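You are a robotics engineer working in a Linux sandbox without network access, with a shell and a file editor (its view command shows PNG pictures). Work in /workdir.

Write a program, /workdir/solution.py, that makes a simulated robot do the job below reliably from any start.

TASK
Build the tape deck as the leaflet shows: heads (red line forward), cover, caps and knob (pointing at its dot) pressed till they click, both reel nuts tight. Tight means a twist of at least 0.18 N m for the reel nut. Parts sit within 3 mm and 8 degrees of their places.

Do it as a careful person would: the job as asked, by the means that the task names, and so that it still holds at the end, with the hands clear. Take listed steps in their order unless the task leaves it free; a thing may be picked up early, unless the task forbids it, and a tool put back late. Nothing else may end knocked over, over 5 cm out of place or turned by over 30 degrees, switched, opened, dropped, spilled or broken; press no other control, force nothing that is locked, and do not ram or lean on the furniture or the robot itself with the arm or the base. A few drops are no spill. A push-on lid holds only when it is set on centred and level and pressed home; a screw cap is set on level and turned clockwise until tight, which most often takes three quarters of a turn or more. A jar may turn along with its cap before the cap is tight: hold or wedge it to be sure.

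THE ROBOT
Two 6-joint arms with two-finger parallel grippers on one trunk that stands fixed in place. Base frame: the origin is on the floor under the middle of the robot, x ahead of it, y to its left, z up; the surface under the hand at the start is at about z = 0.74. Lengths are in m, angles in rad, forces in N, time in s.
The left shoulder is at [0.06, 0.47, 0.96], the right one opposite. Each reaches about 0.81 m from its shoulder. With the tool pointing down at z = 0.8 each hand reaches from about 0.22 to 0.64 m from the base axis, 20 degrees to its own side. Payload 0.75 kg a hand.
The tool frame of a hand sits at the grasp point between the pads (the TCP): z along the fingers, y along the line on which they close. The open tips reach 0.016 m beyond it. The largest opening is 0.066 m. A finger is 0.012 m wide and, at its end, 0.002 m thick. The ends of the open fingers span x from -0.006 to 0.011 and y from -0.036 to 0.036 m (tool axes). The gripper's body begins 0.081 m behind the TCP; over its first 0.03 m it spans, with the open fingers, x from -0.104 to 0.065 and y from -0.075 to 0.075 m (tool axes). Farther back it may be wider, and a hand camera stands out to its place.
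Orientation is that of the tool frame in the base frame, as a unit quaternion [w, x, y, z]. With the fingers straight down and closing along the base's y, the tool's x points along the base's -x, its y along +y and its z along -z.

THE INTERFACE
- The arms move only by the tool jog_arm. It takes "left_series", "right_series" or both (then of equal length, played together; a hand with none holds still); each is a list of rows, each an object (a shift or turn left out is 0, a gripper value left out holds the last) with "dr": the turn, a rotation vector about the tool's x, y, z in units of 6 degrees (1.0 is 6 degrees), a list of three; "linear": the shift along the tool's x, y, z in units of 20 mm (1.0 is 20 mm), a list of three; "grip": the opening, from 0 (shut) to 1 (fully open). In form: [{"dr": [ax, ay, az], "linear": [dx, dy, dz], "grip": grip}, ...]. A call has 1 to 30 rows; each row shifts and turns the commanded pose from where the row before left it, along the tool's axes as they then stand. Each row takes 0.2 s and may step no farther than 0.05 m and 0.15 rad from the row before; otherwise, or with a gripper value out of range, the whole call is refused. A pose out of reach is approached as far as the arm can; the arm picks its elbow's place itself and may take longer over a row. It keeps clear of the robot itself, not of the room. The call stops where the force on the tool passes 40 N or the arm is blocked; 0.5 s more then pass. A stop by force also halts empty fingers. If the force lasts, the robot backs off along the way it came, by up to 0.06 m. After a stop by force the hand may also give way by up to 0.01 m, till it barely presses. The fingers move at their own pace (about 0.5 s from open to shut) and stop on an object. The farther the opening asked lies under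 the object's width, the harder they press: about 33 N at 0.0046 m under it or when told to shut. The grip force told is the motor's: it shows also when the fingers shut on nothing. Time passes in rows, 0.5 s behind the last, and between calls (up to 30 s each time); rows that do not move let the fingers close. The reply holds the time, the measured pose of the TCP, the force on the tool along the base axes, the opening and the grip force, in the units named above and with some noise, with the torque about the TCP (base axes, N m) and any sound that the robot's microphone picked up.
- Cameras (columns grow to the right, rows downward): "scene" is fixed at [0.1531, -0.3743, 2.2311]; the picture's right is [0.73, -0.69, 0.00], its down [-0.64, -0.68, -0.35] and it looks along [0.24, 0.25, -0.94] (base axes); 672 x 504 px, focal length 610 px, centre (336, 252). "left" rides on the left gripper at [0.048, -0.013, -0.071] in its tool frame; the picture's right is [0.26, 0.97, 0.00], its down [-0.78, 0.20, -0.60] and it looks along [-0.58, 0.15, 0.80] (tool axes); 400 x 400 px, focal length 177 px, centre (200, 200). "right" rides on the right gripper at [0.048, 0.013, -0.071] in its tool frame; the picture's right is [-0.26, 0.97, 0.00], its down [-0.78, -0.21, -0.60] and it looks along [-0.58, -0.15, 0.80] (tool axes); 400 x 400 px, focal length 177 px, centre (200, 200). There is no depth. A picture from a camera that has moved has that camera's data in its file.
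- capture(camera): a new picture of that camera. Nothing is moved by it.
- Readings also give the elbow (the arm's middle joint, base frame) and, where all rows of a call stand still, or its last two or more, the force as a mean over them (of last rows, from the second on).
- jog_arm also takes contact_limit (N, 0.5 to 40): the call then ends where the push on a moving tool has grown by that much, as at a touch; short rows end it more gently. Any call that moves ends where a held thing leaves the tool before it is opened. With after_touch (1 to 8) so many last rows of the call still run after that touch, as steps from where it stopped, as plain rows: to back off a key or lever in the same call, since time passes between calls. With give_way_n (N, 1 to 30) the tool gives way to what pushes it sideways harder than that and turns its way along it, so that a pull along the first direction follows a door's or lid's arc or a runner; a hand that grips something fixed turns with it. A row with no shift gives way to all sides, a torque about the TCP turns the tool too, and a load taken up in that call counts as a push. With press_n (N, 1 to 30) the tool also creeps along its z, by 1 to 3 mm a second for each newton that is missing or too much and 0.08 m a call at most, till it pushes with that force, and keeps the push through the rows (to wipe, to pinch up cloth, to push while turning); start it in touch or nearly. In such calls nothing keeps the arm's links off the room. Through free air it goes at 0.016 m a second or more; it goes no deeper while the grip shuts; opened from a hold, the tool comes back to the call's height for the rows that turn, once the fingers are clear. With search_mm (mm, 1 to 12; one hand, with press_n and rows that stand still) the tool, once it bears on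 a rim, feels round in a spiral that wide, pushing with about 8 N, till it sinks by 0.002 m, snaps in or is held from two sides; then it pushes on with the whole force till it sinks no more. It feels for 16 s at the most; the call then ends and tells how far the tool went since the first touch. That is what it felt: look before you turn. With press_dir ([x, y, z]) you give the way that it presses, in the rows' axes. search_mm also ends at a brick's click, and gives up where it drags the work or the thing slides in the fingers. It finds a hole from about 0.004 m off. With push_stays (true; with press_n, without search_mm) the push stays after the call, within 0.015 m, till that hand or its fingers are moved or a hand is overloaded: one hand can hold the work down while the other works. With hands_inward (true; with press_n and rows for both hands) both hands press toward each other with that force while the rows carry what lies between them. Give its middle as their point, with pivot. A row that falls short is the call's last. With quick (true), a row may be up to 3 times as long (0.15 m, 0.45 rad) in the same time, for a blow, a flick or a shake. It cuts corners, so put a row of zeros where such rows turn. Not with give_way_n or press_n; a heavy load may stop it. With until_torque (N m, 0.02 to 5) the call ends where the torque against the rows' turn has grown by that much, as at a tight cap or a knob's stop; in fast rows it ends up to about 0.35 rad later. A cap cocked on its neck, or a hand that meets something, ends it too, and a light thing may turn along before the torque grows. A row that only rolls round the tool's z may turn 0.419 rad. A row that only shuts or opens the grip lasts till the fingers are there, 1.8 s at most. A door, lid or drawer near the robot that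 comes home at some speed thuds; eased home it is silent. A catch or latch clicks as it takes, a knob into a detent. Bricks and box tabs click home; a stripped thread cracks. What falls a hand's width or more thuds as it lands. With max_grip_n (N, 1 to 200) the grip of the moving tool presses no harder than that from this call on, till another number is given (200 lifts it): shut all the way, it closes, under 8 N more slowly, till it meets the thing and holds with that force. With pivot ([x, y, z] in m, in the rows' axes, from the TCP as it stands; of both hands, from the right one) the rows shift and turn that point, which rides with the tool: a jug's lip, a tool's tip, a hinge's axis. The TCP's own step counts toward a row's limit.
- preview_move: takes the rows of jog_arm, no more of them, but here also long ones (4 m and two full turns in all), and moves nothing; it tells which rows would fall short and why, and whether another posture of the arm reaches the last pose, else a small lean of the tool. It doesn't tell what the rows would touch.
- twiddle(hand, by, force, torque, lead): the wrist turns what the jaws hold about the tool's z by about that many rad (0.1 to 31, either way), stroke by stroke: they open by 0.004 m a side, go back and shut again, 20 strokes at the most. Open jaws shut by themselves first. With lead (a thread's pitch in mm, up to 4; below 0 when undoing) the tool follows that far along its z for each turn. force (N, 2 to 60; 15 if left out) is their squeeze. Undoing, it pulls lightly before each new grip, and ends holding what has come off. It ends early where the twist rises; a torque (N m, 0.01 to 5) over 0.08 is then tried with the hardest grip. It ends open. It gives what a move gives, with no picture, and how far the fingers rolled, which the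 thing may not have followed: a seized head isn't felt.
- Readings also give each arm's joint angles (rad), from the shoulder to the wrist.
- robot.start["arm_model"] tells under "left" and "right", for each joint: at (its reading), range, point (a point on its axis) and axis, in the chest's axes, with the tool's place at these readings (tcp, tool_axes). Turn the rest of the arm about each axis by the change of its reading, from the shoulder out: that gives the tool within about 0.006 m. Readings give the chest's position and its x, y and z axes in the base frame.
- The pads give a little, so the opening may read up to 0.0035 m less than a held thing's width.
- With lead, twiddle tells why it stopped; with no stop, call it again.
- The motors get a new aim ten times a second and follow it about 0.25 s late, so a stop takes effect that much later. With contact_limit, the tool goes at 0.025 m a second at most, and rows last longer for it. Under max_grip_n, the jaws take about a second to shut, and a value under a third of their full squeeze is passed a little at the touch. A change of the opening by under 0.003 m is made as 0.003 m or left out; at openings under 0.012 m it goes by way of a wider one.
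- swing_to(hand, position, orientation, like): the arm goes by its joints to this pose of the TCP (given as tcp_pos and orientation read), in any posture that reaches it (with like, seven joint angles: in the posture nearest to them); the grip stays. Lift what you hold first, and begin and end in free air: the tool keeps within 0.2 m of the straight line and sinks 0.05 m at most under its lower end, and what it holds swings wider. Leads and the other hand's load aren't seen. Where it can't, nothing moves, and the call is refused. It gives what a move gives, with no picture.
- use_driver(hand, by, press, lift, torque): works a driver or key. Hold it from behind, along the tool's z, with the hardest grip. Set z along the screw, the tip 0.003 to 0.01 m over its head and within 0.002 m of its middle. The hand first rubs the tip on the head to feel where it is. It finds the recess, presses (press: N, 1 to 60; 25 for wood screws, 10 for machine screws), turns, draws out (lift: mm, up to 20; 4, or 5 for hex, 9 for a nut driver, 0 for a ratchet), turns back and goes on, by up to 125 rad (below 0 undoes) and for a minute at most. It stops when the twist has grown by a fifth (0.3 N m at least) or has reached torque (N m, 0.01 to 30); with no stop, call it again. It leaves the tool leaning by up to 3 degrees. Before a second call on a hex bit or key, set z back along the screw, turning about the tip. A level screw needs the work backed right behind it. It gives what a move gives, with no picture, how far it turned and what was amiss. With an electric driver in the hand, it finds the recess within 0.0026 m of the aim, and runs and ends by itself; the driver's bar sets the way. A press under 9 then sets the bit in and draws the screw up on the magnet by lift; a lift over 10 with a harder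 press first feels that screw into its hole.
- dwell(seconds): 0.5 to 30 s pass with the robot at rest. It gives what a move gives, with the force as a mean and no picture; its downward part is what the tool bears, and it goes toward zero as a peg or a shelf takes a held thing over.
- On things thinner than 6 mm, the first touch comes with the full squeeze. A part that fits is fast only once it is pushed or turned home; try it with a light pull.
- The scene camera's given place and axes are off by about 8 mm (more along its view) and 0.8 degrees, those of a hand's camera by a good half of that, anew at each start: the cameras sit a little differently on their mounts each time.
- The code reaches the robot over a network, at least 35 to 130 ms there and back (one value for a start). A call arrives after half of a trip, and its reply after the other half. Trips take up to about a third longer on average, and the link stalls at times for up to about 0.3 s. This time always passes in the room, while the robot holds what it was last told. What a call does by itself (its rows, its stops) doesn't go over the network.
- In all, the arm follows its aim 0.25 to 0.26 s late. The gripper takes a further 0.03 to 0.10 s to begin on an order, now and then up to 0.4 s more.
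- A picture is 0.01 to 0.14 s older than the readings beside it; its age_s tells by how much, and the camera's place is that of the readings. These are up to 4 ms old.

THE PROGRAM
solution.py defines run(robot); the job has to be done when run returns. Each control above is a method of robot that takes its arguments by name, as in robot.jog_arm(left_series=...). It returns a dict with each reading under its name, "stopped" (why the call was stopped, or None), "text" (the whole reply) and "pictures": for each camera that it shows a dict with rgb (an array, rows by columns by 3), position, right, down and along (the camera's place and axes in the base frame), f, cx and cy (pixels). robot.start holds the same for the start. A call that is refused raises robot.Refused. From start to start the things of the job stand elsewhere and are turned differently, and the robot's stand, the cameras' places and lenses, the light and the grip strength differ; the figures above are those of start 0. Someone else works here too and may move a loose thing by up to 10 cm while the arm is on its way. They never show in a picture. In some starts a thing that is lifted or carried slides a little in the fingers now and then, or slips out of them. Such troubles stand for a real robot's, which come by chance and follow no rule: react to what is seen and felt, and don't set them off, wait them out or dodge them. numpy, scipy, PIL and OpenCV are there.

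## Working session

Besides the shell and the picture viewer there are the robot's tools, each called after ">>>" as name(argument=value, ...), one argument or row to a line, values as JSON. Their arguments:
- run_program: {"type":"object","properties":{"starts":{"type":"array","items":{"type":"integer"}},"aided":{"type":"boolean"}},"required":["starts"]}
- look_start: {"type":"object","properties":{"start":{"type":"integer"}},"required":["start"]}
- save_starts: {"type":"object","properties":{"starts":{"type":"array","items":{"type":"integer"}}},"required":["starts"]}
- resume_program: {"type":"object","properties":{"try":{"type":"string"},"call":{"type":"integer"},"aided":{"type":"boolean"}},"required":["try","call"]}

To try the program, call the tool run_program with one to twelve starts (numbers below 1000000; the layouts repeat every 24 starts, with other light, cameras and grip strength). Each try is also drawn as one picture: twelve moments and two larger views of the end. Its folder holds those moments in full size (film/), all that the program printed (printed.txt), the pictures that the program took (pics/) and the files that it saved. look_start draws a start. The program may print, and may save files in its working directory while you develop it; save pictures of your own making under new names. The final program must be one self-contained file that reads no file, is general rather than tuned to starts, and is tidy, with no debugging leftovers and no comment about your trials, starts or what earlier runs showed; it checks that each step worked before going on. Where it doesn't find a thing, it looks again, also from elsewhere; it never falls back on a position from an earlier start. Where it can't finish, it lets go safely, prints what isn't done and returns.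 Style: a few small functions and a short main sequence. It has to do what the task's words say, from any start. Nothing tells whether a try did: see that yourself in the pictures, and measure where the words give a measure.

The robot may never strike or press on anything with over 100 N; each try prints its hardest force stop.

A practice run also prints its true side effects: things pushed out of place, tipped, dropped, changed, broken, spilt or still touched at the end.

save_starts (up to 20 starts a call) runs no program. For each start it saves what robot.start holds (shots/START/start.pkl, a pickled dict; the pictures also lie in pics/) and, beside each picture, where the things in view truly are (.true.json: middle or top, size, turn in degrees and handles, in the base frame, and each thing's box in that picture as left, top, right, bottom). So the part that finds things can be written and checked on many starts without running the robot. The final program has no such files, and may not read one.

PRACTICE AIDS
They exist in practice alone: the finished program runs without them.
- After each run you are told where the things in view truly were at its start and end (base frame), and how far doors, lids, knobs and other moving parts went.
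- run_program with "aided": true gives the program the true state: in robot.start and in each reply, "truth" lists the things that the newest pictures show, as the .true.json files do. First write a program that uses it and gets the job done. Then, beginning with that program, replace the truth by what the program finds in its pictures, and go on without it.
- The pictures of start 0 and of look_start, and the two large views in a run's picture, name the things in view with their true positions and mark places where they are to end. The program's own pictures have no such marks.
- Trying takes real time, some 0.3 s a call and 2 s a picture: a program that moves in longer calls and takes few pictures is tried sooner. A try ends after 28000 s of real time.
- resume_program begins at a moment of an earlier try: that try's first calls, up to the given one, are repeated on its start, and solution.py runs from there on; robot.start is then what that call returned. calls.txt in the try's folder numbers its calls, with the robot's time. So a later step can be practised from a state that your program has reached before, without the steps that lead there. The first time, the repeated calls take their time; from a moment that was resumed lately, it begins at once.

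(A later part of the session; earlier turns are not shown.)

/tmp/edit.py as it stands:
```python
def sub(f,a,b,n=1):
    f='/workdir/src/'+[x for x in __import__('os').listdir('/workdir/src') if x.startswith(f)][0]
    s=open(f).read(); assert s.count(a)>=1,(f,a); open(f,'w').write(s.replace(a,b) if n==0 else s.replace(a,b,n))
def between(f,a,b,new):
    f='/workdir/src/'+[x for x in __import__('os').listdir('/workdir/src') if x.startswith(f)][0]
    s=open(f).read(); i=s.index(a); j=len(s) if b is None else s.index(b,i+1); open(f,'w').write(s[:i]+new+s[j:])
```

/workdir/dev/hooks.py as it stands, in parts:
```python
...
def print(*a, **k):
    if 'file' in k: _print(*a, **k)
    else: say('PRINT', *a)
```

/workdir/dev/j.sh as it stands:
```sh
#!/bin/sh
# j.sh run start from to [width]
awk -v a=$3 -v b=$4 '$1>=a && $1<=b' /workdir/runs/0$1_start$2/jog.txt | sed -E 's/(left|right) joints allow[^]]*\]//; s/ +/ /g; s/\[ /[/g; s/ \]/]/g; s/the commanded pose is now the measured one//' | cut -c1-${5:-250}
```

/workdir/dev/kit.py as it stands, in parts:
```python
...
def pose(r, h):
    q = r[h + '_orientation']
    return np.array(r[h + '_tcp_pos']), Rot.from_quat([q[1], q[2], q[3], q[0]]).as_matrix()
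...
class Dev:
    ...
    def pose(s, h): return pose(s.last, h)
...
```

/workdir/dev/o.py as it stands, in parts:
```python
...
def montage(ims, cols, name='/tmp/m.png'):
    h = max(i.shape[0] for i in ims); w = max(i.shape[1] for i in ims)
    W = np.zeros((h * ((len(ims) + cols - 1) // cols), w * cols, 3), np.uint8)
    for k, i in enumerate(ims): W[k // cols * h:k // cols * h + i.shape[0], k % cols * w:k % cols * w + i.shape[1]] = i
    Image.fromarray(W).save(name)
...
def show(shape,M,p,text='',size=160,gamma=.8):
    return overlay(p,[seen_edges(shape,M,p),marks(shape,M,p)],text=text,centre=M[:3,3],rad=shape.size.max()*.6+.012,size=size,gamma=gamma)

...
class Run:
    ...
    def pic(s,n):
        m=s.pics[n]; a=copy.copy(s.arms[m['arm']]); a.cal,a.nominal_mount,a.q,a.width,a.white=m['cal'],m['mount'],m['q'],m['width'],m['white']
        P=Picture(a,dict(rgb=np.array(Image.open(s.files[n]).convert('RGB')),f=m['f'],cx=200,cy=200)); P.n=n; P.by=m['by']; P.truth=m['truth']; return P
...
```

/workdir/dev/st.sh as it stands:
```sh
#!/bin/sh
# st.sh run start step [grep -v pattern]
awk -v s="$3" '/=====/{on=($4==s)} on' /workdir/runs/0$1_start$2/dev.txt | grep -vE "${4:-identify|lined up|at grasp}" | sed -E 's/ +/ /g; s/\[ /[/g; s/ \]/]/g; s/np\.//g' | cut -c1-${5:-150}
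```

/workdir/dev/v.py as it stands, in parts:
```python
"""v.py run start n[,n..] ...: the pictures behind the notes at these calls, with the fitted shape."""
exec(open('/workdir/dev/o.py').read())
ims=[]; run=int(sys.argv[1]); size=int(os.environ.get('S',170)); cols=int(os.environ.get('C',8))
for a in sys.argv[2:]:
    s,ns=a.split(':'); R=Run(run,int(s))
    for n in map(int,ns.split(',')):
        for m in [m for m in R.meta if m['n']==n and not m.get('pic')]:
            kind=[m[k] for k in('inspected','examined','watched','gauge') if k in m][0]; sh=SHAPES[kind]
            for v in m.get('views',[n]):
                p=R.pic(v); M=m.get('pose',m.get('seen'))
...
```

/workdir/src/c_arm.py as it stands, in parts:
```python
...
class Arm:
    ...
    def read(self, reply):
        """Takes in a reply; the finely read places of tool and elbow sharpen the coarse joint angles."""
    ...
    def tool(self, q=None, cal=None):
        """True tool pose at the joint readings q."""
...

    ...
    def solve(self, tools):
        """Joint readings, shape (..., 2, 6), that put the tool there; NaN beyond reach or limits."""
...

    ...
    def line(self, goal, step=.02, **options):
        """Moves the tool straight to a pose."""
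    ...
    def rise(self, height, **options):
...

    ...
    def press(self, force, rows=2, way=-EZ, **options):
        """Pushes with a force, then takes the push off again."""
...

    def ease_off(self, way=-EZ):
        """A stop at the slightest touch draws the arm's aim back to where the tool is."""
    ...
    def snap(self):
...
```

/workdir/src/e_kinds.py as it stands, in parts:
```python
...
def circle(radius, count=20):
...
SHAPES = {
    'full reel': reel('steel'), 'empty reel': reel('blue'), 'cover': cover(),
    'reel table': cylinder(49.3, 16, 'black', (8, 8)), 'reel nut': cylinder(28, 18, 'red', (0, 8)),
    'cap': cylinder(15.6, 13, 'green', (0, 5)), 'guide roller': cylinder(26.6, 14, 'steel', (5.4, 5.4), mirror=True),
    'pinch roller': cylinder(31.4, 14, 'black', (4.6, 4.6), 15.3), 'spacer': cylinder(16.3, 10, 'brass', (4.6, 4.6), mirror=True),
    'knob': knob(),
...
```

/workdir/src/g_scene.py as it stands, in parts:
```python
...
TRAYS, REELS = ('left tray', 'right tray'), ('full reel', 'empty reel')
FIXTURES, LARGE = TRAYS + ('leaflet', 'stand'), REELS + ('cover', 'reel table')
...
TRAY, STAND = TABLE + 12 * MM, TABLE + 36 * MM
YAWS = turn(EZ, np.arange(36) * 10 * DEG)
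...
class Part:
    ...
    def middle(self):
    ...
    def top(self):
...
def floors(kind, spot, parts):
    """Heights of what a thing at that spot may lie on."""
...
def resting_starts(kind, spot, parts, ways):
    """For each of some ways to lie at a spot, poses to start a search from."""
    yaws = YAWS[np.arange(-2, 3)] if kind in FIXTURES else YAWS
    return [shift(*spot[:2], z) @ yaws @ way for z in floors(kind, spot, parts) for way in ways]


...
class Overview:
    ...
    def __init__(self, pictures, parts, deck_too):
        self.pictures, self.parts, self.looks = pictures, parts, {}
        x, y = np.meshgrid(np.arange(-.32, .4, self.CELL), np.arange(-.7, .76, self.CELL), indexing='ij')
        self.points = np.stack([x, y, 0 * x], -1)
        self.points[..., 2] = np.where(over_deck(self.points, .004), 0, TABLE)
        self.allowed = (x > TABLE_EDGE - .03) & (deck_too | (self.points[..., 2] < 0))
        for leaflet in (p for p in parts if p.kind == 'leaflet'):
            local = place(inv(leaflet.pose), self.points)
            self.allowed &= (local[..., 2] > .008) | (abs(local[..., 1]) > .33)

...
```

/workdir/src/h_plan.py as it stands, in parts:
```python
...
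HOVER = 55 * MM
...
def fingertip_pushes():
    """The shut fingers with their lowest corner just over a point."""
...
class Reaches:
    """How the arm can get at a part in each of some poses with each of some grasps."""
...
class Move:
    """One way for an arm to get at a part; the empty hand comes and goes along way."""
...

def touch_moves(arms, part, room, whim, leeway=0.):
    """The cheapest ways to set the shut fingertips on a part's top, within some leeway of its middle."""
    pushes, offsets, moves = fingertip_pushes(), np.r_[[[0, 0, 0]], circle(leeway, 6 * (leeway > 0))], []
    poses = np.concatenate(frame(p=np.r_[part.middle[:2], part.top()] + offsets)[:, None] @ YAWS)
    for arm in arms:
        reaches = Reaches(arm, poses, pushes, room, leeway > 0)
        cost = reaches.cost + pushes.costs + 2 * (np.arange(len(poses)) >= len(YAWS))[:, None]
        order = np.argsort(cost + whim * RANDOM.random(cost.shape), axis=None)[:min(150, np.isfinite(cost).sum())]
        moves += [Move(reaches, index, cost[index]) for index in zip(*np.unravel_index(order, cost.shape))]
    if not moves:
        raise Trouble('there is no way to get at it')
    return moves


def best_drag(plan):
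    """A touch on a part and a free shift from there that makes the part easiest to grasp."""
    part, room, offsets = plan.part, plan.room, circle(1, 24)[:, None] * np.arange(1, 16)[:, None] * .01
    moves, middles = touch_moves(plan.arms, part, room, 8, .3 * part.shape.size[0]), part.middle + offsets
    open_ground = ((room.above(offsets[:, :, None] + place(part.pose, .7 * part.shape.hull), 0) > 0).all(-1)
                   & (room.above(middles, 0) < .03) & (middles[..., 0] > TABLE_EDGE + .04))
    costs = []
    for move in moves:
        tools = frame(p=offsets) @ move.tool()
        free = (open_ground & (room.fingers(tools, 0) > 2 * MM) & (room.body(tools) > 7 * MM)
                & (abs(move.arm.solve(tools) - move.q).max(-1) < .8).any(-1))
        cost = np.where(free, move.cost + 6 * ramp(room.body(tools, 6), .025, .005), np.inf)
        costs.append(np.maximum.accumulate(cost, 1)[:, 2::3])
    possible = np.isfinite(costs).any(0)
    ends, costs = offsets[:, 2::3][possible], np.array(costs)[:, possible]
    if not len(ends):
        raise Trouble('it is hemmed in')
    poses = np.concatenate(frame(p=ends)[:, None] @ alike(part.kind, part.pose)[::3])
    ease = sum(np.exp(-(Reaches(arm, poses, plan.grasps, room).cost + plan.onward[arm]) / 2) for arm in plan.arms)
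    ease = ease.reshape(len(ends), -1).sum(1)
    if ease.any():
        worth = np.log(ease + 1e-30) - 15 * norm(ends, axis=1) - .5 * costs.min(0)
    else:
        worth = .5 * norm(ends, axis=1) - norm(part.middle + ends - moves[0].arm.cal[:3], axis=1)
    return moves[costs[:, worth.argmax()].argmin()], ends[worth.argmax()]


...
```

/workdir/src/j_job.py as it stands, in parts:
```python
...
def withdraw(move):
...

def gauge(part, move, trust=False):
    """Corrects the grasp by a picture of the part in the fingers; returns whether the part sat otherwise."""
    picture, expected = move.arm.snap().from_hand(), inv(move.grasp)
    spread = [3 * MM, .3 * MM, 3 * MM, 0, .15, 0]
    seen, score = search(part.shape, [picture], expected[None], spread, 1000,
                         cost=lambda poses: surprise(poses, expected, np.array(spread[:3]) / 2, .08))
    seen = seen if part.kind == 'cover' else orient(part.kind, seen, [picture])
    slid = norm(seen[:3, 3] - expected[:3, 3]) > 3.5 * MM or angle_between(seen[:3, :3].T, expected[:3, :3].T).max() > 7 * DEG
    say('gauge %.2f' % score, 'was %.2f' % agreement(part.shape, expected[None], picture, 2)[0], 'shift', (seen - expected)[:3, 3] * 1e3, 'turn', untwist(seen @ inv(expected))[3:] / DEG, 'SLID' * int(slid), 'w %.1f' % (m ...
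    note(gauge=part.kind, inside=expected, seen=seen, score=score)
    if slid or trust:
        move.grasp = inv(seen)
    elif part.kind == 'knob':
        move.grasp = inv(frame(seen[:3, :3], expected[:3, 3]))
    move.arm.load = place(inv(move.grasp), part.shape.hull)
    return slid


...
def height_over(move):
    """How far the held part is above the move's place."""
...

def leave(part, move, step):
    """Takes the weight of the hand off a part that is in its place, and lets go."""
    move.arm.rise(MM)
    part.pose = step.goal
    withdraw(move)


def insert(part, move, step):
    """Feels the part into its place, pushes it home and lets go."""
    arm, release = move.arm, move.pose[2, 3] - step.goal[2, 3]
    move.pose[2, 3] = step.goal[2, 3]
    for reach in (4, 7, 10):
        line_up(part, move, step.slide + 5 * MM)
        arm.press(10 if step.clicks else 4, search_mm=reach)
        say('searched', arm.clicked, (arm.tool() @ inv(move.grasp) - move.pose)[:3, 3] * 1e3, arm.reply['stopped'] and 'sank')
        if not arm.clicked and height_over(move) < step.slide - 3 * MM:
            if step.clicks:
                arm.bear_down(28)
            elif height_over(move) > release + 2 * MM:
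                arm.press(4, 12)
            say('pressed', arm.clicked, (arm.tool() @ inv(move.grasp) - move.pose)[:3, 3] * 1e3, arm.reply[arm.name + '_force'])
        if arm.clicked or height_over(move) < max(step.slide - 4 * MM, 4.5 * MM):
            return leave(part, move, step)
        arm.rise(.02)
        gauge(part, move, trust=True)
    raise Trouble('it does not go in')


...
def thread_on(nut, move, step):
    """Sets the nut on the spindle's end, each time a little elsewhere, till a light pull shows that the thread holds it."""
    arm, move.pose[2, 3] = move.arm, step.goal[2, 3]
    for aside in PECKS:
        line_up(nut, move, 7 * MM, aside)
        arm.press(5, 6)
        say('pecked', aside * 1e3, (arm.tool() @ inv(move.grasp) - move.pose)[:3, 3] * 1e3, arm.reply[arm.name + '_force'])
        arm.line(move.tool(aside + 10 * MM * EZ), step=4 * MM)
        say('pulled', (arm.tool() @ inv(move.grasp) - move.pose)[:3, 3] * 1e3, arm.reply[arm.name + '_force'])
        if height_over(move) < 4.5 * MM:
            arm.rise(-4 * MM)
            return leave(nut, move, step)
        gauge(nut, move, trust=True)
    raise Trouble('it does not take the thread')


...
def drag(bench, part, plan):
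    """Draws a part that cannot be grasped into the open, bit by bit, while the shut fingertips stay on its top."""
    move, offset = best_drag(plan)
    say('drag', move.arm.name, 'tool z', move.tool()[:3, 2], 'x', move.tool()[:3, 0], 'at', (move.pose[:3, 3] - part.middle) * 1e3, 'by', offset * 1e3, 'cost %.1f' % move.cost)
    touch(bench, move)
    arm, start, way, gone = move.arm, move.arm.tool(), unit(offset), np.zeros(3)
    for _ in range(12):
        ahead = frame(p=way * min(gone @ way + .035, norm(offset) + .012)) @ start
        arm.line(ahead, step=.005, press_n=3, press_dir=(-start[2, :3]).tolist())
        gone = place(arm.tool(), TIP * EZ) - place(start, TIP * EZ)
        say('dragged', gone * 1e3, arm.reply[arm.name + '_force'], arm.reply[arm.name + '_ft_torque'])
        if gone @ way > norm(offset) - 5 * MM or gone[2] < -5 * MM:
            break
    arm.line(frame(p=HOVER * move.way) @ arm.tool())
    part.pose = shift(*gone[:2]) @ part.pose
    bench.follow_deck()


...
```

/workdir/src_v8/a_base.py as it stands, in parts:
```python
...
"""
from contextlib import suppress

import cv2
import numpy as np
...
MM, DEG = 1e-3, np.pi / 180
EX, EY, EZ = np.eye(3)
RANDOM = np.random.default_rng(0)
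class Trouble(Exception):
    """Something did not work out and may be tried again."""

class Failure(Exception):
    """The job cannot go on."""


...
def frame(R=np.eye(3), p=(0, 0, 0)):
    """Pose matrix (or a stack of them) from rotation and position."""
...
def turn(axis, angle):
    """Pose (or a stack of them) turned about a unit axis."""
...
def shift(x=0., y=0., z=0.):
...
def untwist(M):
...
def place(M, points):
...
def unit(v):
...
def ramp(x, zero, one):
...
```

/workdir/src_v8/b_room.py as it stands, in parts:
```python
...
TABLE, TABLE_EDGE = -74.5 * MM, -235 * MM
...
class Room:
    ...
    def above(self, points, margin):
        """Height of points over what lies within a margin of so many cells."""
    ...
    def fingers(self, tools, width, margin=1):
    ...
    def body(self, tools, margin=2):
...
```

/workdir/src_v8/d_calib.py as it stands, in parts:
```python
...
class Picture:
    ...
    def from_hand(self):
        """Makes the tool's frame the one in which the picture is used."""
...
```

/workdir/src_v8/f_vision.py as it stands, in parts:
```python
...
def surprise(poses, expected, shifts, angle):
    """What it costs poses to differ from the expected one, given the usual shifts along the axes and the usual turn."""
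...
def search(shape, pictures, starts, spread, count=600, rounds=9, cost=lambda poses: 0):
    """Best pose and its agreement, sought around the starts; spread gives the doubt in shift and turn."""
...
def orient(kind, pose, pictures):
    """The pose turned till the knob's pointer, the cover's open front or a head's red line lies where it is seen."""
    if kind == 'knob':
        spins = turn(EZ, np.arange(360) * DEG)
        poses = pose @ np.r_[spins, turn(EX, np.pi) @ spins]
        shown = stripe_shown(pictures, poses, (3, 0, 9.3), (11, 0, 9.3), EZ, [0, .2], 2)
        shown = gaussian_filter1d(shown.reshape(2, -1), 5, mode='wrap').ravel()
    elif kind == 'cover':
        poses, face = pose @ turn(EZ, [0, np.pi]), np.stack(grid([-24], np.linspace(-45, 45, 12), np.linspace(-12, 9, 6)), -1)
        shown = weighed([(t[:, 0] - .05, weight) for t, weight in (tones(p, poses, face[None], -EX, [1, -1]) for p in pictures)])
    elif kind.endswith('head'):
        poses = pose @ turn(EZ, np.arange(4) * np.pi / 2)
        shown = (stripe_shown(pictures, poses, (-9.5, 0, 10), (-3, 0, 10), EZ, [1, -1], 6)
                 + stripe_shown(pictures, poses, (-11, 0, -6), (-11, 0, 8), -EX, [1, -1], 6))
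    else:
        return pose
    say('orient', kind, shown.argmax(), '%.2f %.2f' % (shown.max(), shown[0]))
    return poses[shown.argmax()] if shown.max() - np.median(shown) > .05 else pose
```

```bash
cd /workdir && cat runs/025_start*/dev.txt runs/026_start*/dev.txt | grep inspected | sed -E 's/ +/ /g; s/\[ /[/g; s/ \]/]/g' | python3 -c "
import sys,re,collections
import numpy as np
H=collections.defaultdict(list); low=[]
for l in sys.stdin:
    m=re.search(r'inspected (.*) \[(.*)\] -> (.*) \[(.*)\] up \[(.*)\] score (.*)',l)
    k=m[3]; p=np.array(m[4].split(),float); s=float(m[6]); H[k].append(s)
    if .42<s<.85: low.append((k,np.int32(p).tolist(),np.round(np.array(m[5].split(),float),1).tolist(),s))
for k,v in H.items(): print(k,len(v),np.round(np.percentile(v,[5,15,30,50,90]),2))
last=None
for x in low:
    if x[1][0]>280 and last==1: continue
    last=int(x[1][0]>280); print(*x)
"
```

```text
erase head 29 [-0.09  0.39  1.05  1.19  1.5 ]
record head 37 [0.53 0.96 1.02 1.14 1.39]
play head 23 [0.61 0.65 0.86 1.17 1.61]
cover 28 [0.32 0.68 1.18 1.25 1.37]
knob 18 [0.68 0.78 0.86 1.25 1.43]
spacer 44 [0.64 0.94 1.07 1.13 1.22]
guide roller 92 [-0.1   0.09  0.31  0.7   1.25]
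pinch roller 25 [0.03 0.12 0.21 0.89 1.47]
cap 35 [-0.02  1.02  1.11  1.21  1.31]
reel table 27 [0.42 0.99 1.06 1.14 1.18]
full reel 9 [1.21 1.23 1.23 1.24 1.33]
empty reel 10 [1.29 1.33 1.41 1.42 1.46]
reel nut 111 [-0.1   0.62  0.85  1.08  1.24]
erase head [182, -402, -70] [0.5, -0.9, 0.2] 0.49
cover [-67, 0, 17] [0.0, 0.0, 1.0] 0.74
guide roller [-42, -129, 12] [-0.1, 0.5, 0.9] 0.45
guide roller [212, -128, -58] [-0.3, 1.0, -0.0] 0.44
guide roller [128, 134, 5] [-0.4, 0.9, 0.1] 0.44
pinch roller [-85, -79, 15] [0.6, 0.8, -0.1] 0.77
pinch roller [-84, -79, 15] [0.2, 1.0, -0.0] 0.81
spacer [-91, -94, 5] [0.0, 0.0, 1.0] 0.54
cap [-160, -199, -68] [0.0, 0.0, 1.0] 0.66
cover [-65, 18, 17] [0.0, 0.0, 1.0] 0.73
cover [-65, 18, 17] [0.0, 0.0, 1.0] 0.68
knob [-196, 222, -62] [0.0, 1.0, 0.0] 0.76
play head [-116, -50, 10] [0.0, 1.0, 0.0] 0.81
play head [-115, -50, 18] [0.0, 0.0, 1.0] 0.61
play head [-115, -50, 18] [0.0, 0.0, 1.0] 0.66
play head [-115, -50, 18] [0.0, 0.0, 1.0] 0.65
spacer [-49, 286, -66] [0.0, 1.0, 0.0] 0.6
guide roller [336, -203, -63] [-0.8, 0.5, 0.3] 0.56
reel nut [48, -103, 36] [0.0, 0.0, 1.0] 0.8
reel nut [95, -90, 14] [0.0, 1.0, 0.0] 0.84
reel nut [94, -91, 14] [0.0, 1.0, 0.0] 0.84
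reel nut [95, -91, 14] [0.0, 1.0, 0.0] 0.81
reel nut [95, -90, 14] [0.0, 1.0, 0.0] 0.82
reel nut [95, -91, 14] [0.0, 1.0, 0.0] 0.83
reel nut [95, -91, 14] [0.0, 1.0, 0.0] 0.81
reel nut [95, -90, 14] [0.0, 1.0, 0.0] 0.81
reel nut [95, -89, 14] [0.0, 1.0, 0.0] 0.84
reel nut [95, -91, 14] [0.0, 1.0, 0.0] 0.83
reel nut [95, -91, 14] [0.0, 1.0, 0.0] 0.83
reel nut [95, -90, 14] [0.0, 1.0, 0.0] 0.82
reel nut [95, -91, 14] [0.0, 1.0, 0.0] 0.83
reel nut [95, -91, 14] [0.0, 1.0, 0.0] 0.78
reel nut [95, -91, 14] [0.0, 1.0, 0.0] 0.81
knob [-79, 184, -63] [0.2, 0.5, 0.8] 0.66
knob [-81, 185, -60] [-0.4, -0.3, 0.9] 0.8
knob [-191, 224, -62] [0.3, -1.0, 0.0] 0.68
record head [-6, -22, 10] [0.2, -0.0, 1.0] 0.68
play head [174, -83, -63] [1.0, 0.0, 0.0] 0.6
guide roller [336, -202, -65] [0.1, 0.9, 0.4] 0.59
cover [-145, 454, -57] [0.0, 0.0, 1.0] 0.6
reel nut [-145, -404, -65] [0.0, 0.0, 1.0] 0.45
reel nut [52, 113, 16] [-0.1, 0.9, 0.4] 0.44
```

```bash
cd /workdir && grep -H "passed its limit\|blocked" runs/026_start*/jog.txt | sed -E 's/(left|right) joints allow[^]]*\]//; s/ +/ /g; s/\[ /[/g; s/stopped in row//; s/the force on the tool passed its limit at 40 N .the readings are from after the stop.;/40N/' | cut -c6-260; dev/st.sh 26 93 18 'identify|at grasp|orient|lined|gauge' 150 | head -30; dev/st.sh 26 84 1 'identify|at grasp|orient' 150 | head -40
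```

```text
026_start75/jog.txt:58 125.9 r grip 1  1 (right hand): 40N the commanded pose is now the measured one q [461 995 930 -120 1160 -2683] tip [165.58 -132.46 -58.74] w 24.3 F [0.0, 0.0, 0.2] T [-0.04, 0.04, 0.03] G 0.1 | / stops so far: 1, the hardest at 40 N
026_start92/jog.txt:512 1006.9 r settle 5  5 (right hand): the force on the tool passed its limit at 42 N (the readings are from after the stop); the commanded pose is now the measured one q [627 986 575 -98 1356 -2683] tip [60.06 84.25 55.81] w 25.1 F [0
026_start93/jog.txt:87 160.5 r settle 5  5 (right hand): 40N the commanded pose is now the measured one q [768 921 935 -477 692 -2381] tip [64.25 81.48 41.47] w 26.6 F [0.4, 0.6, -0.3] T [0.13, -0.07, 0.01] G 32.7 | / stops so far: 1, the hardest at 40 N 
 62 113 ===== 18 reel nut
 68 123 inspected reel nut [-48.28 -396.14 -53.5] -> reel nut [-48.03 -395.82 -53.5] up [0. 0. 1.] score 1.14
 68 123 move right tool z [0.69 0.13 -0.71] x [0.69 0.13 0.71] way [0. 0. 1.] cost 1.4
 71 132 hover reel nut score 1.19 moved [-1.39 -1.25 0.]
 78 142 gripped 26.6 of 28.0 miss in tool [0.06 -0.68 0.77 -0.42 2.08 -4.06]
 80 143 next True [58. 80. 44.] up [0. 0. 1.] tool z [0.66 0.24 -0.71] cost 0.7
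 88 162 next False [-115. 90. 10.5] up [0. 0. 1.] tool z [0.71 -0. -0.71] cost 5.0
 90 164 next False [-115. 90. 9.] up [0. 0. 1.] tool z [0.68 -0. -0.73] cost 4.6
 99 176 set down [0.23 -0.18 -0.52]
 101 178 PRINT Trouble with the reel nut: the right hand has met something.
 101 178 TROUBLE the right hand has met something
 106 183 deck 1.00 [-0.09 0.64 -0. -0. -0. -0.32]
 112 193 inspected reel nut [-114.42 86.33 9.] -> reel nut [-113.73 89.34 9.] up [0. 0. 1.] score 1.09
 112 193 move left tool z [0.7 -0.07 -0.71] x [0.7 -0.07 0.71] way [0. 0. 1.] cost 2.2
 117 208 hover reel nut score 1.16 moved [-0.98 -0.19 0.]
 125 219 gripped 26.6 of 28.0 miss in tool [0.91 0.14 0.24 -0.24 0.03 -2.76]
 127 220 next True [58. 80. 44.] up [0. 0. 1.] tool z [0.61 -0.35 -0.71] cost 0.7
 136 234 pecked [2.77 2.14 0.] [3.66 0.99 1.39] [-2.6, 2.1, 6.3]
 137 235 pulled [1.28 4.17 1.46] [0.4, -0.9, 1.8]
 147 253 examined reel nut [0.56 -0.28 -0.77 0. 0. 0.] score 1.23
 2 7 ===== 1 record head
 10 24 inspected record head [-97.44 380.92 -52.5] -> record head [-97.82 381. -52.5] up [0. 0. 1.] score 0.97
 10 24 move left tool z [0.14 -0.48 -0.87] x [0.24 -0.83 0.5] way [0. 0. 1.] cost 1.2
 12 29 hover record head score 0.94 moved [0.16 -0.01 0.]
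 18 38 gripped 20.7 of 22.0 miss in tool [-1.51 -0.08 -0.39 -0.23 -3.17 -3.71]
 19 39 PRINT Trouble with the record head: it has slipped out of the fingers.
 19 39 TROUBLE it has slipped out of the fingers
 23 48 deck 1.00 [0.86 0.76 -0. -0. 0. -1.03]
 33 70 inspected record head [-99.44 380.94 -64.5] -> record head [-98.7 380.93 -52.5] up [0. 0. 1.] score 1.02
 33 70 move left tool z [0.12 -0.49 -0.87] x [0.2 -0.84 0.5] way [0. 0. 1.] cost 1.8
 35 74 hover record head score 0.87 moved [1.03 0.07 0.]
 43 86 gripped 20.7 of 22.0 miss in tool [0.17 -1.51 0.22 4.45 2.23 -3.01]
 45 87 gauge 0.99 was 0.36 shift [-0.25 0. 0.03] turn [97.36 -0. -151.4] SLID w 20.7
 45 87 next False [-195. 20. -56.5] up [0. 0. 1.] tool z [0.5 -0.29 -0.81] cost 3.5
 48 101 gauge 0.82 was 0.37 shift [0.7 0.02 1.09] turn [0. 0.66 0.] w 20.7
 53 108 lined up True [0.2 -0.59 4.55]
 54 110 set down [0.35 -1.06 2.77]
 67 139 inspected record head [-195. 20. -56.5] -> record head [-212.9 21.04 -63.5] up [1. 0. 0.] score -0.37
 73 150 seek record head 3 [-200 -37 -63] 1.33 [-202 -272 -63] 0.87
 81 170 inspected record head [-200.01 -37.8 -63.5] -> record head [-200.51 -37.19 -63.5] up [-1. -0. 0.] score 1.16
 89 187 inspected record head [-200.51 -37.19 -63.5] -> record head [-200.73 -37.34 -63.5] up [-1. -0. 0.] score 1.19
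 89 187 move right tool z [-0.1 -0.14 -0.98] x [-0.56 -0.81 0.17] way [0. 0. 1.] cost 5.7
 91 195 hover record head score 2.09 moved [0.66 0.7 0.]
 98 205 gripped 18.9 of 20.0 miss in tool [0.86 -1.26 0.53 2.05 3.17 -1.27]
 100 206 gauge 1.57 was 1.47 shift [-0.2 -0. -0.26] turn [0. -2.2 0.] w 18.9
 100 206 next False [-195. -40. -63.5] up [-1. -0. 0.] tool z [0.11 -0.13 -0.98] cost 4.9
 102 209 gauge 1.28 was 0.85 shift [-0.99 0.04 -0.03] turn [0. -10.74 0.] SLID w 18.9
 102 209 next False [-195. -40. -63.5] up [-1. -0. 0.] tool z [0.23 -0.27 -0.94] cost 4.9
 104 211 gauge 1.17 was 1.15 shift [-0.11 0.01 0.16] turn [0. -0.17 0.] w 18.9
 106 214 lined up True [0.07 0.72 4.63]
 107 215 set down [0.54 0.75 1.27]
 118 234 inspected record head [-195. -40. -63.5] -> record head [-192.45 -42.28 -63.5] up [-1. -0. 0.] score 1.17
 118 234 move right tool z [0.42 -0.49 -0.77] x [-0.5 0.58 -0.64] way [0. 0. 1.] cost 3.3
 120 241 hover record head score 1.51 moved [1.76 -0.86 0.]
 128 253 gripped 18.9 of 20.0 miss in tool [-0.58 0.62 0.25 -0.71 -0.03 -0.89]
 130 254 gauge 1.09 was 0.67 shift [-0.68 -0.02 -0.38] turn [-0. -3.81 0.] w 18.9
 130 254 next True [-68. 12. 20.] up [0. 0. 1.] tool z [0.77 -0. -0.64] cost 1.5
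 132 261 gauge 1.44 was 1.04 shift [-0.96 -0.02 -0.55] turn [-0. -3.05 -0.] w 18.9
 134 264 lined up True [0.17 -0.06 12.45]
 135 280 searched True [1.87 -0.47 -1.31] sank
```

```bash
cd /workdir && dev/j.sh 26 93 80 88 200; dev/j.sh 26 92 508 513 200; dev/j.sh 26 84 50 57 200;  S=200 python3 dev/v.py 26 84:10,12,35,45,48,67 88:49,52,58,133,136
```

```text
82 154.4 r follow 49 q [768 847 927 -426 771 -2457] tip [60.77 76.91 84.26] w 26.6 F [-3.4, -3.0, -0.5] T [0.02, 0.04, -0.05] G 32.9 | 
84 155.7 r follow 3 q [769 928 912 -474 694 -2398] tip [66.88 84.87 45.59] w 26.6 F [-2.4, -2.0, 0.3] T [-0.02, 0.02, 0.0] G 33.1 | 
85 157.2 r settle 5 q [764 920 924 -484 680 -2384] tip [69.11 82.95 48.42] w 26.6 F [-0.8, -0.7, -0.7] T [0.03, 0.04, 0.05] G 33.1 | 
86 158.8 r settle 5 q [770 907 947 -487 674 -2375] tip [64.46 83.89 48.84] w 26.6 F [1.3, 0.8, 0.0] T [-0.03, 0.03, 0.02] G 32.9 | 
87 160.5 r settle 5 stopped in row 5 (right hand): the force on the tool passed its limit at 40 N (the readings are from after the stop);  q [768 921 935 -477 692 -2381] tip [64.25 81.48 41.47] w 26.6
88 161.5 r follow 2 q [767 894 920 -441 736 -2428] tip [63.67 79.66 59.42] w 26.2 F [-0.9, -0.7, -0.8] T [0.04, -0.02, 0.01] G 33.1 | / stops so far: 1, the hardest at 40 N
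509 1002.1 r follow 3 q [627 971 604 -98 1352 -2672] tip [57.03 81.91 55.1] w 25.1 F [-10.9, -5.9, 24.7] T [-0.11, -0.02, -0.06] G 33.4 | 
510 1003.7 r settle 5 q [627 975 599 -98 1347 -2693] tip [58.73 82.81 54.9] w 25.1 F [-9.5, -3.1, 30.8] T [-0.09, -0.03, 0.03] G 33.1 | 
511 1005.3 r settle 5 q [626 979 592 -98 1344 -2684] tip [60.23 83.39 54.86] w 25.1 F [-5.7, -1.9, 37.3] T [-0.16, 0.02, -0.03] G 32.9 | 
512 1006.9 r settle 5 stopped in row 5 (right hand): the force on the tool passed its limit at 42 N (the readings are from after the stop);  q [627 986 575 -98 1356 -2683] tip [60.06 84.25 55.81] w 25
513 1008.1 r follow 3 q [627 986 507 -96 1429 -2688] tip [58.34 83.04 75.69] w 25.1 F [-3.1, -3.6, -0.9] T [0.0, -0.01, -0.03] G 32.6 | / stops so far: 1, the hardest at 42 N
50 103.7 l settle 5 q [-1212 769 1543 932 540 1814] tip [-194.11 17.8 -55.31] w 20.7 F [-0.6, 1.9, 0.8] T [0.01, 0.02, 0.02] G 33.0 | 
51 105.3 l settle 5 q [-1211 772 1546 939 538 1805] tip [-193.7 19.25 -57.31] w 20.7 F [-1.2, 2.6, 1.2] T [0.05, 0.04, 0.04] G 33.5 | 
52 106.9 l settle 5 q [-1210 771 1544 937 541 1803] tip [-192.87 19.67 -56.88] w 20.7 F [-0.3, 3.3, 1.8] T [0.0, 0.01, 0.03] G 33.4 | 
53 108.5 l settle 5 q [-1210 769 1545 948 536 1792] tip [-192.36 18. -55.09] w 20.7 F [-0.5, 1.2, 1.4] T [0.02, -0.03, 0.03] G 33.1 | 
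54 109.7 l follow 3 q [-1210 774 1545 961 531 1783] tip [-192.2 17.52 -56.86] w 20.7 F [-1.8, 2.8, 5.0] T [0.05, 0.02, 0.03] G 32.6 | 
55 110.9 l grip 1 q [-1209 781 1543 961 531 1784] tip [-192.03 18.43 -60.23] w 31.8 F [-1.0, 2.3, 1.1] T [0.02, -0.06, -0.06] G 0.0 | 
56 112.3 l follow 4 q [-1208 673 1543 796 609 1966] tip [-192.61 19.87 -11.21] w 31.8 F [-1.0, -1.4, -1.5] T [0.03, 0.02, 0.01] G 0.0 | 
57 118.1 l follow 26 q [329 -775 1923 673 570 2035] tip [-200.63 690.05 528.] w 31.8 F [0.6, -0.6, 1.1] T [-0.03, 0.02, 0.06] G 0.0 | 
```

View /tmp/m.png

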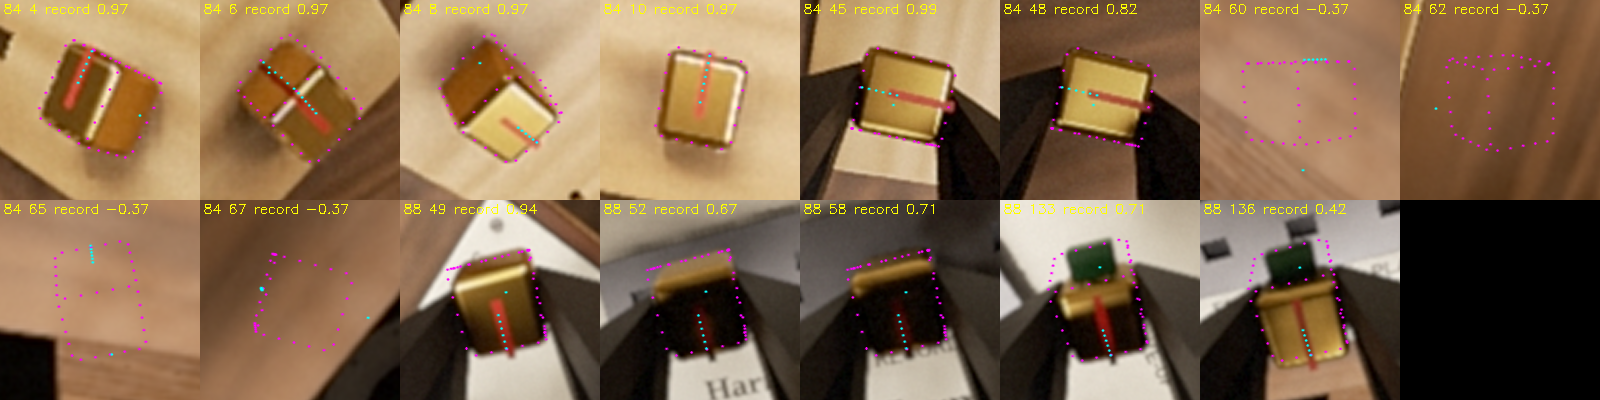

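```bash
cd /workdir && dev/st.sh 26 84 1 'identify|at grasp|lined' 150 | sed -n 2,22p; cat dev/v.py; S=400 RAW=.012 python3 dev/v.py 26 84:45 88:136
```

```text
 10 24 orient record head 0 0.89 0.89
 10 24 inspected record head [-97.44 380.92 -52.5] -> record head [-97.82 381. -52.5] up [0. 0. 1.] score 0.97
 10 24 move left tool z [0.14 -0.48 -0.87] x [0.24 -0.83 0.5] way [0. 0. 1.] cost 1.2
 12 29 hover record head score 0.94 moved [0.16 -0.01 0.]
 18 38 gripped 20.7 of 22.0 miss in tool [-1.51 -0.08 -0.39 -0.23 -3.17 -3.71]
 19 39 PRINT Trouble with the record head: it has slipped out of the fingers.
 19 39 TROUBLE it has slipped out of the fingers
 23 48 deck 1.00 [0.86 0.76 -0. -0. 0. -1.03]
 33 70 orient record head 0 0.89 0.89
 33 70 inspected record head [-99.44 380.94 -64.5] -> record head [-98.7 380.93 -52.5] up [0. 0. 1.] score 1.02
 33 70 move left tool z [0.12 -0.49 -0.87] x [0.2 -0.84 0.5] way [0. 0. 1.] cost 1.8
 35 74 hover record head score 0.87 moved [1.03 0.07 0.]
 43 86 gripped 20.7 of 22.0 miss in tool [0.17 -1.51 0.22 4.45 2.23 -3.01]
 45 87 orient record head 2 0.08 0.00
 45 87 gauge 0.99 was 0.36 shift [-0.25 0. 0.03] turn [97.36 -0. -151.4] SLID w 20.7
 45 87 next False [-195. 20. -56.5] up [0. 0. 1.] tool z [0.5 -0.29 -0.81] cost 3.5
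 48 101 orient record head 0 0.07 0.07
 48 101 gauge 0.82 was 0.37 shift [0.7 0.02 1.09] turn [0. 0.66 0.] w 20.7
 54 110 set down [0.35 -1.06 2.77]
 67 139 orient record head 2 0.00 0.00
 67 139 inspected record head [-195. 20. -56.5] -> record head [-212.9 21.04 -63.5] up [1. 0. 0.] score -0.37
"""v.py run start n[,n..] ...: the pictures behind the notes at these calls, with the fitted shape."""
exec(open('/workdir/dev/o.py').read())
ims=[]; run=int(sys.argv[1]); size=int(os.environ.get('S',170)); cols=int(os.environ.get('C',8))
for a in sys.argv[2:]:
    s,ns=a.split(':'); R=Run(run,int(s))
    for n in map(int,ns.split(',')):
        for m in [m for m in R.meta if m['n']==n and not m.get('pic')]:
            kind=[m[k] for k in('inspected','examined','watched','gauge') if k in m][0]; sh=SHAPES[kind]
            for v in m.get('views',[n]):
                p=R.pic(v); M=m.get('pose',m.get('seen'))
                if 'gauge' in m: p.from_hand()
                ims.append(show(sh,M,p,'%s %d %s %.2f'%(s,v,kind[:6],m['score']),size) if not os.environ.get('RAW') else overlay(p,text='%s %d %s'%(s,v,kind[:6]),centre=M[:3,3],rad=sh.size.max()*.6+float(os.environ['RAW']),size=size,gamma=.8))
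montage(ims,cols)
```

View /tmp/m.png

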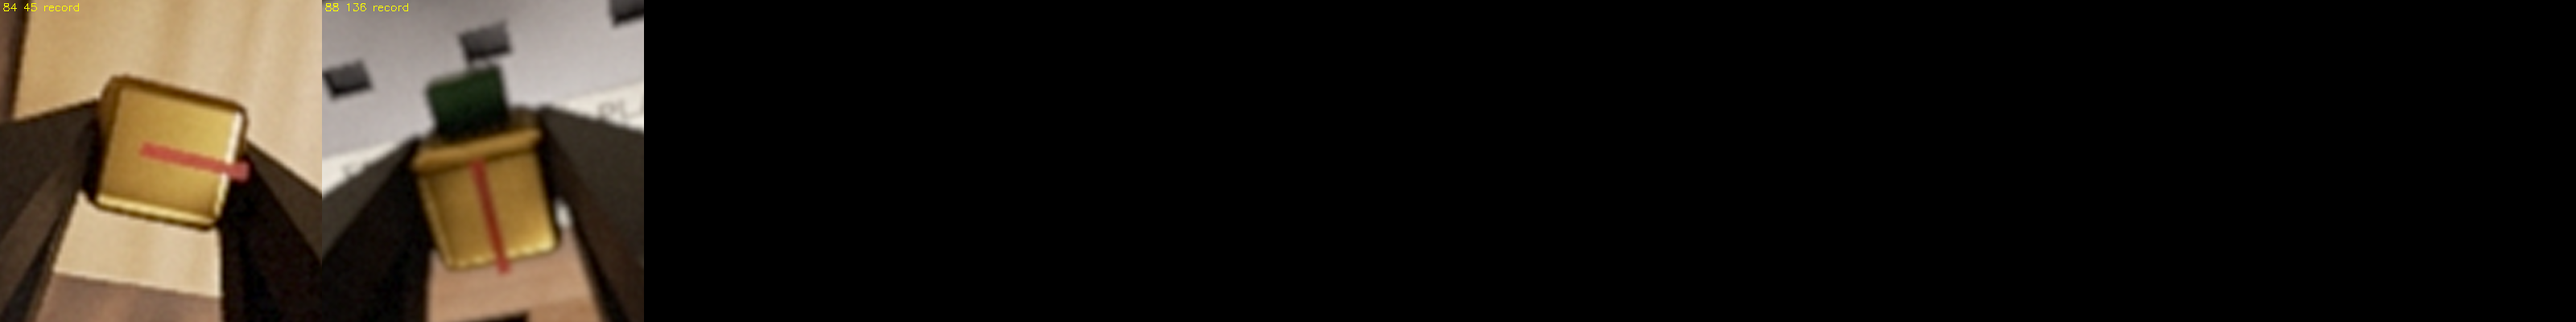

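```bash
cd /workdir && export OMP_NUM_THREADS=1 OPENBLAS_NUM_THREADS=1 && cat > /tmp/g.py <<'EOF'
exec(open('/workdir/dev/o.py').read())
def say(*a): pass
ims=[];n=0
for run in (25,26):
  for d in sorted(glob.glob('/workdir/runs/%03d_start*'%run)):
    s=int(d.split('start')[-1]); R=Run(run,s)
    for m in [m for m in R.meta if 'gauge' in m and m['gauge'] not in REELS]:
        sh=SHAPES[m['gauge']]; p=R.pic(m['n']).from_hand(); e=m['inside']; spread=[3*MM,.3*MM,3*MM,0,.15,0]
        starts=frame(p=e[:3,3])@turn(EY,np.r_[np.zeros(18),np.arange(20,341,20)]*DEG)@frame(e[:3,:3])
        seen,sc=search(sh,[p],starts,spread,2000,cost=lambda poses: surprise(poses,e,np.array(spread[:3])/2,.08))
        n+=1; a=np.degrees(norm(untwist(seen@inv(m['seen']))[3:])); dd=norm((seen-m['seen'])[:3,3])*1e3
        if a>10 or dd>2.5:
            print(run,s,m['n'],m['gauge'],'%.2f -> %.2f'%(m['score'],sc),'%.0f deg %.1f mm'%(a,dd))
            ims+=[show(sh,m['seen'],p,'%d %d old %.2f'%(s,m['n'],m['score']),150),show(sh,seen,p,'new %.2f'%sc,150)]
print(n); montage(ims[:60],10)
EOF
time python3 /tmp/g.py
```

```text
25 73 410 cover 1.23 -> 1.31 1 deg 6.7 mm
25 73 412 cover 1.27 -> 1.37 1 deg 6.7 mm
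25 79 448 spacer 0.44 -> 0.59 16 deg 0.6 mm
25 86 905 cap 0.56 -> 0.64 10 deg 0.5 mm
25 92 774 guide roller 0.37 -> 0.22 3 deg 5.5 mm
26 73 172 reel nut 0.63 -> 0.54 5 deg 2.9 mm
26 83 48 knob 0.29 -> 0.58 68 deg 1.4 mm
26 84 45 record head 0.99 -> 1.00 180 deg 0.1 mm
26 88 136 record head 0.42 -> 0.85 60 deg 6.0 mm
619
real	0m44.340s
user	0m39.844s
sys	0m4.376s
```

View /tmp/m.png

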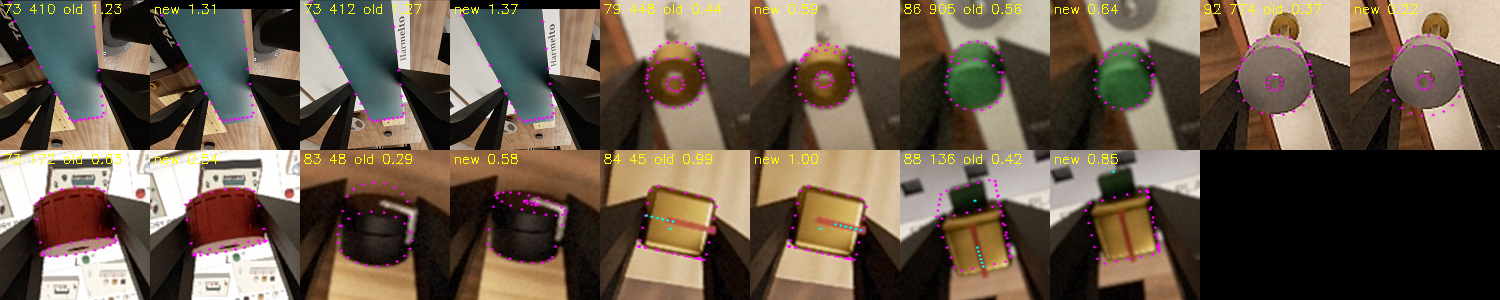

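```bash
cd /workdir && rm -rf src_v9 && cp -r src src_v9 && python3 - <<'EOF'
import sys; sys.path.insert(0,'dev')
from edit import sub, between
between('j_', "def gauge(", "    seen = seen if", '''def gauge(part, move, trust=False):
    """Corrects the grasp by a picture of the part in the fingers; returns whether the part sat otherwise."""
    def cost(poses):
        return surprise(poses, expected, spread[:3] / 2, .08)
    picture, expected, spread = move.arm.snap().from_hand(), inv(move.grasp), np.array([3 * MM, .3 * MM, 3 * MM, 0, .15, 0])
    swung = frame(turn(EY, np.arange(20, 341, 20) * DEG)[:, :3, :3] @ expected[:3, :3], expected[:3, 3])
    seen, score = max((search(part.shape, [picture], starts, spread, 1000, cost=cost) for starts in (expected[None], swung)),
                      key=lambda found: found[1] - cost(found[0][None])[0])
''')
sub('f_', "EZ, [1, -1], 6)", "EZ, [.35, -.35], 6)")
sub('f_', "-EX, [1, -1], 6))", "-EX, [.35, -.35], 6))")
sub('g_', '''    """For each of some ways to lie at a spot, poses to start a search from."""
    yaws = YAWS[np.arange(-2, 3)] if kind in FIXTURES else YAWS
    return [shift(*spot[:2], z) @ yaws @ way for z in floors(kind, spot, parts) for way in ways]
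''', '''    """For each of some ways to lie at a spot, poses to start a search from; only a tray has holes for plugs."""
    yaws = YAWS[np.arange(-2, 3)] if kind in FIXTURES else YAWS
    return [shift(*spot[:2], z) @ yaws @ way for z in floors(kind, spot, parts) for way in ways
            if abs(z - TRAY) < MM or place(way, SHAPES[kind].hull)[:, 2].min() > -MM]
''')
sub('g_', "(local[..., 2] > .008)", "(local[..., 2] > .03)")
between('j_', "def leave(", "def insert(", '''def leave(part, move, step):
    part.pose = step.goal
    withdraw(move)


''')
between('j_', "        arm.press(5, 6)\n", "        gauge(nut", '''        arm.press(5, 6)
        say('pecked', aside * 1e3, (arm.tool() @ inv(move.grasp) - move.pose)[:3, 3] * 1e3, arm.reply[arm.name + '_force'])
        low = height_over(move)
        arm.rise(6 * MM)
        say('pulled', (arm.tool() @ inv(move.grasp) - move.pose)[:3, 3] * 1e3, arm.reply[arm.name + '_force'])
        if height_over(move) < low + 2.5 * MM:
            arm.ease_off(EZ)
            return leave(nut, move, step)
        arm.rise(.01)
''')
sub('j_', '''    arm.line(frame(p=HOVER * move.way) @ arm.tool())
    part.pose = shift(*gone''', '''    arm.ease_off()
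    arm.line(frame(p=HOVER * move.way) @ arm.tool())
    part.pose = shift(*gone''')
between('h_', "def touch_moves(", "    possible = ", '''def touch_moves(arms, part, room, whim, offsets=((0, 0, 0),)):
    """The cheapest ways to set the shut fingertips on a part's top, at each of some offsets from its middle."""
    pushes, moves = fingertip_pushes(), []
    for arm, spot in product(arms, np.r_[part.middle[:2], part.top()] + offsets):
        reaches = Reaches(arm, frame(p=spot) @ YAWS, pushes, room, len(offsets) > 1)
        cost = reaches.cost + pushes.costs
        order = np.argsort(cost + whim * RANDOM.random(cost.shape), axis=None)[:min(40, np.isfinite(cost).sum())]
        moves += [Move(reaches, index, cost[index]) for index in zip(*np.unravel_index(order, cost.shape))]
    if not moves:
        raise Unreachable('there is no way to get at it')
    return moves


def best_drag(plan):
    """A touch on a part, best behind its middle lest it tip, and a free shift from there that makes it easiest to grasp."""
    part, room, offsets = plan.part, plan.room, circle(1, 24)[:, None] * np.arange(1, 16)[:, None] * .01
    moves = touch_moves(plan.arms, part, room, 5, np.r_[[[0, 0, 0]], circle(.22 * part.shape.size[0], 8)])
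    middles, costs = part.middle + offsets, []
    open_ground = ((room.above(offsets[:, :, None] + place(part.pose, .7 * part.shape.hull), 0) > 0).all(-1)
                   & (room.above(middles, 0) < .03) & (middles[..., 0] > TABLE_EDGE + .04))
    for move in moves:
        tools, ahead = frame(p=offsets) @ move.tool(), unit(offsets) @ (move.pose[:3, 3] - part.middle)
        free = (open_ground & (ahead < MM) & (room.fingers(tools, 0) > 2 * MM) & (room.body(tools) > 7 * MM)
                & (abs(move.arm.solve(tools) - move.q).max(-1) < .8).any(-1))
        cost = move.cost + 6 * ramp(room.body(tools, 6), .025, .005) + 3 * ramp(ahead, -4 * MM, 0)
        costs.append(np.maximum.accumulate(np.where(free, cost, np.inf), 1)[:, 2::3])
''')
sub('h_', "raise Trouble('it is hemmed in')", "raise Unreachable('it is hemmed in')")
sub('a_', "from contextlib import suppress\n", "from contextlib import suppress\nfrom itertools import product\n")
sub('a_', '''class Failure(Exception):''', '''class Unreachable(Trouble):
    """Neither hand can get at a thing."""


class Failure(Exception):''')
EOF
grep -n "Part(\|mirages" src/j_job.py
```

```text
118:        mirages = []
125:            for suspect in [s for s in suspects if not any(s.overlaps(m) for m in mirages)][:4]:
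127:                    mirages.append(suspect)
```

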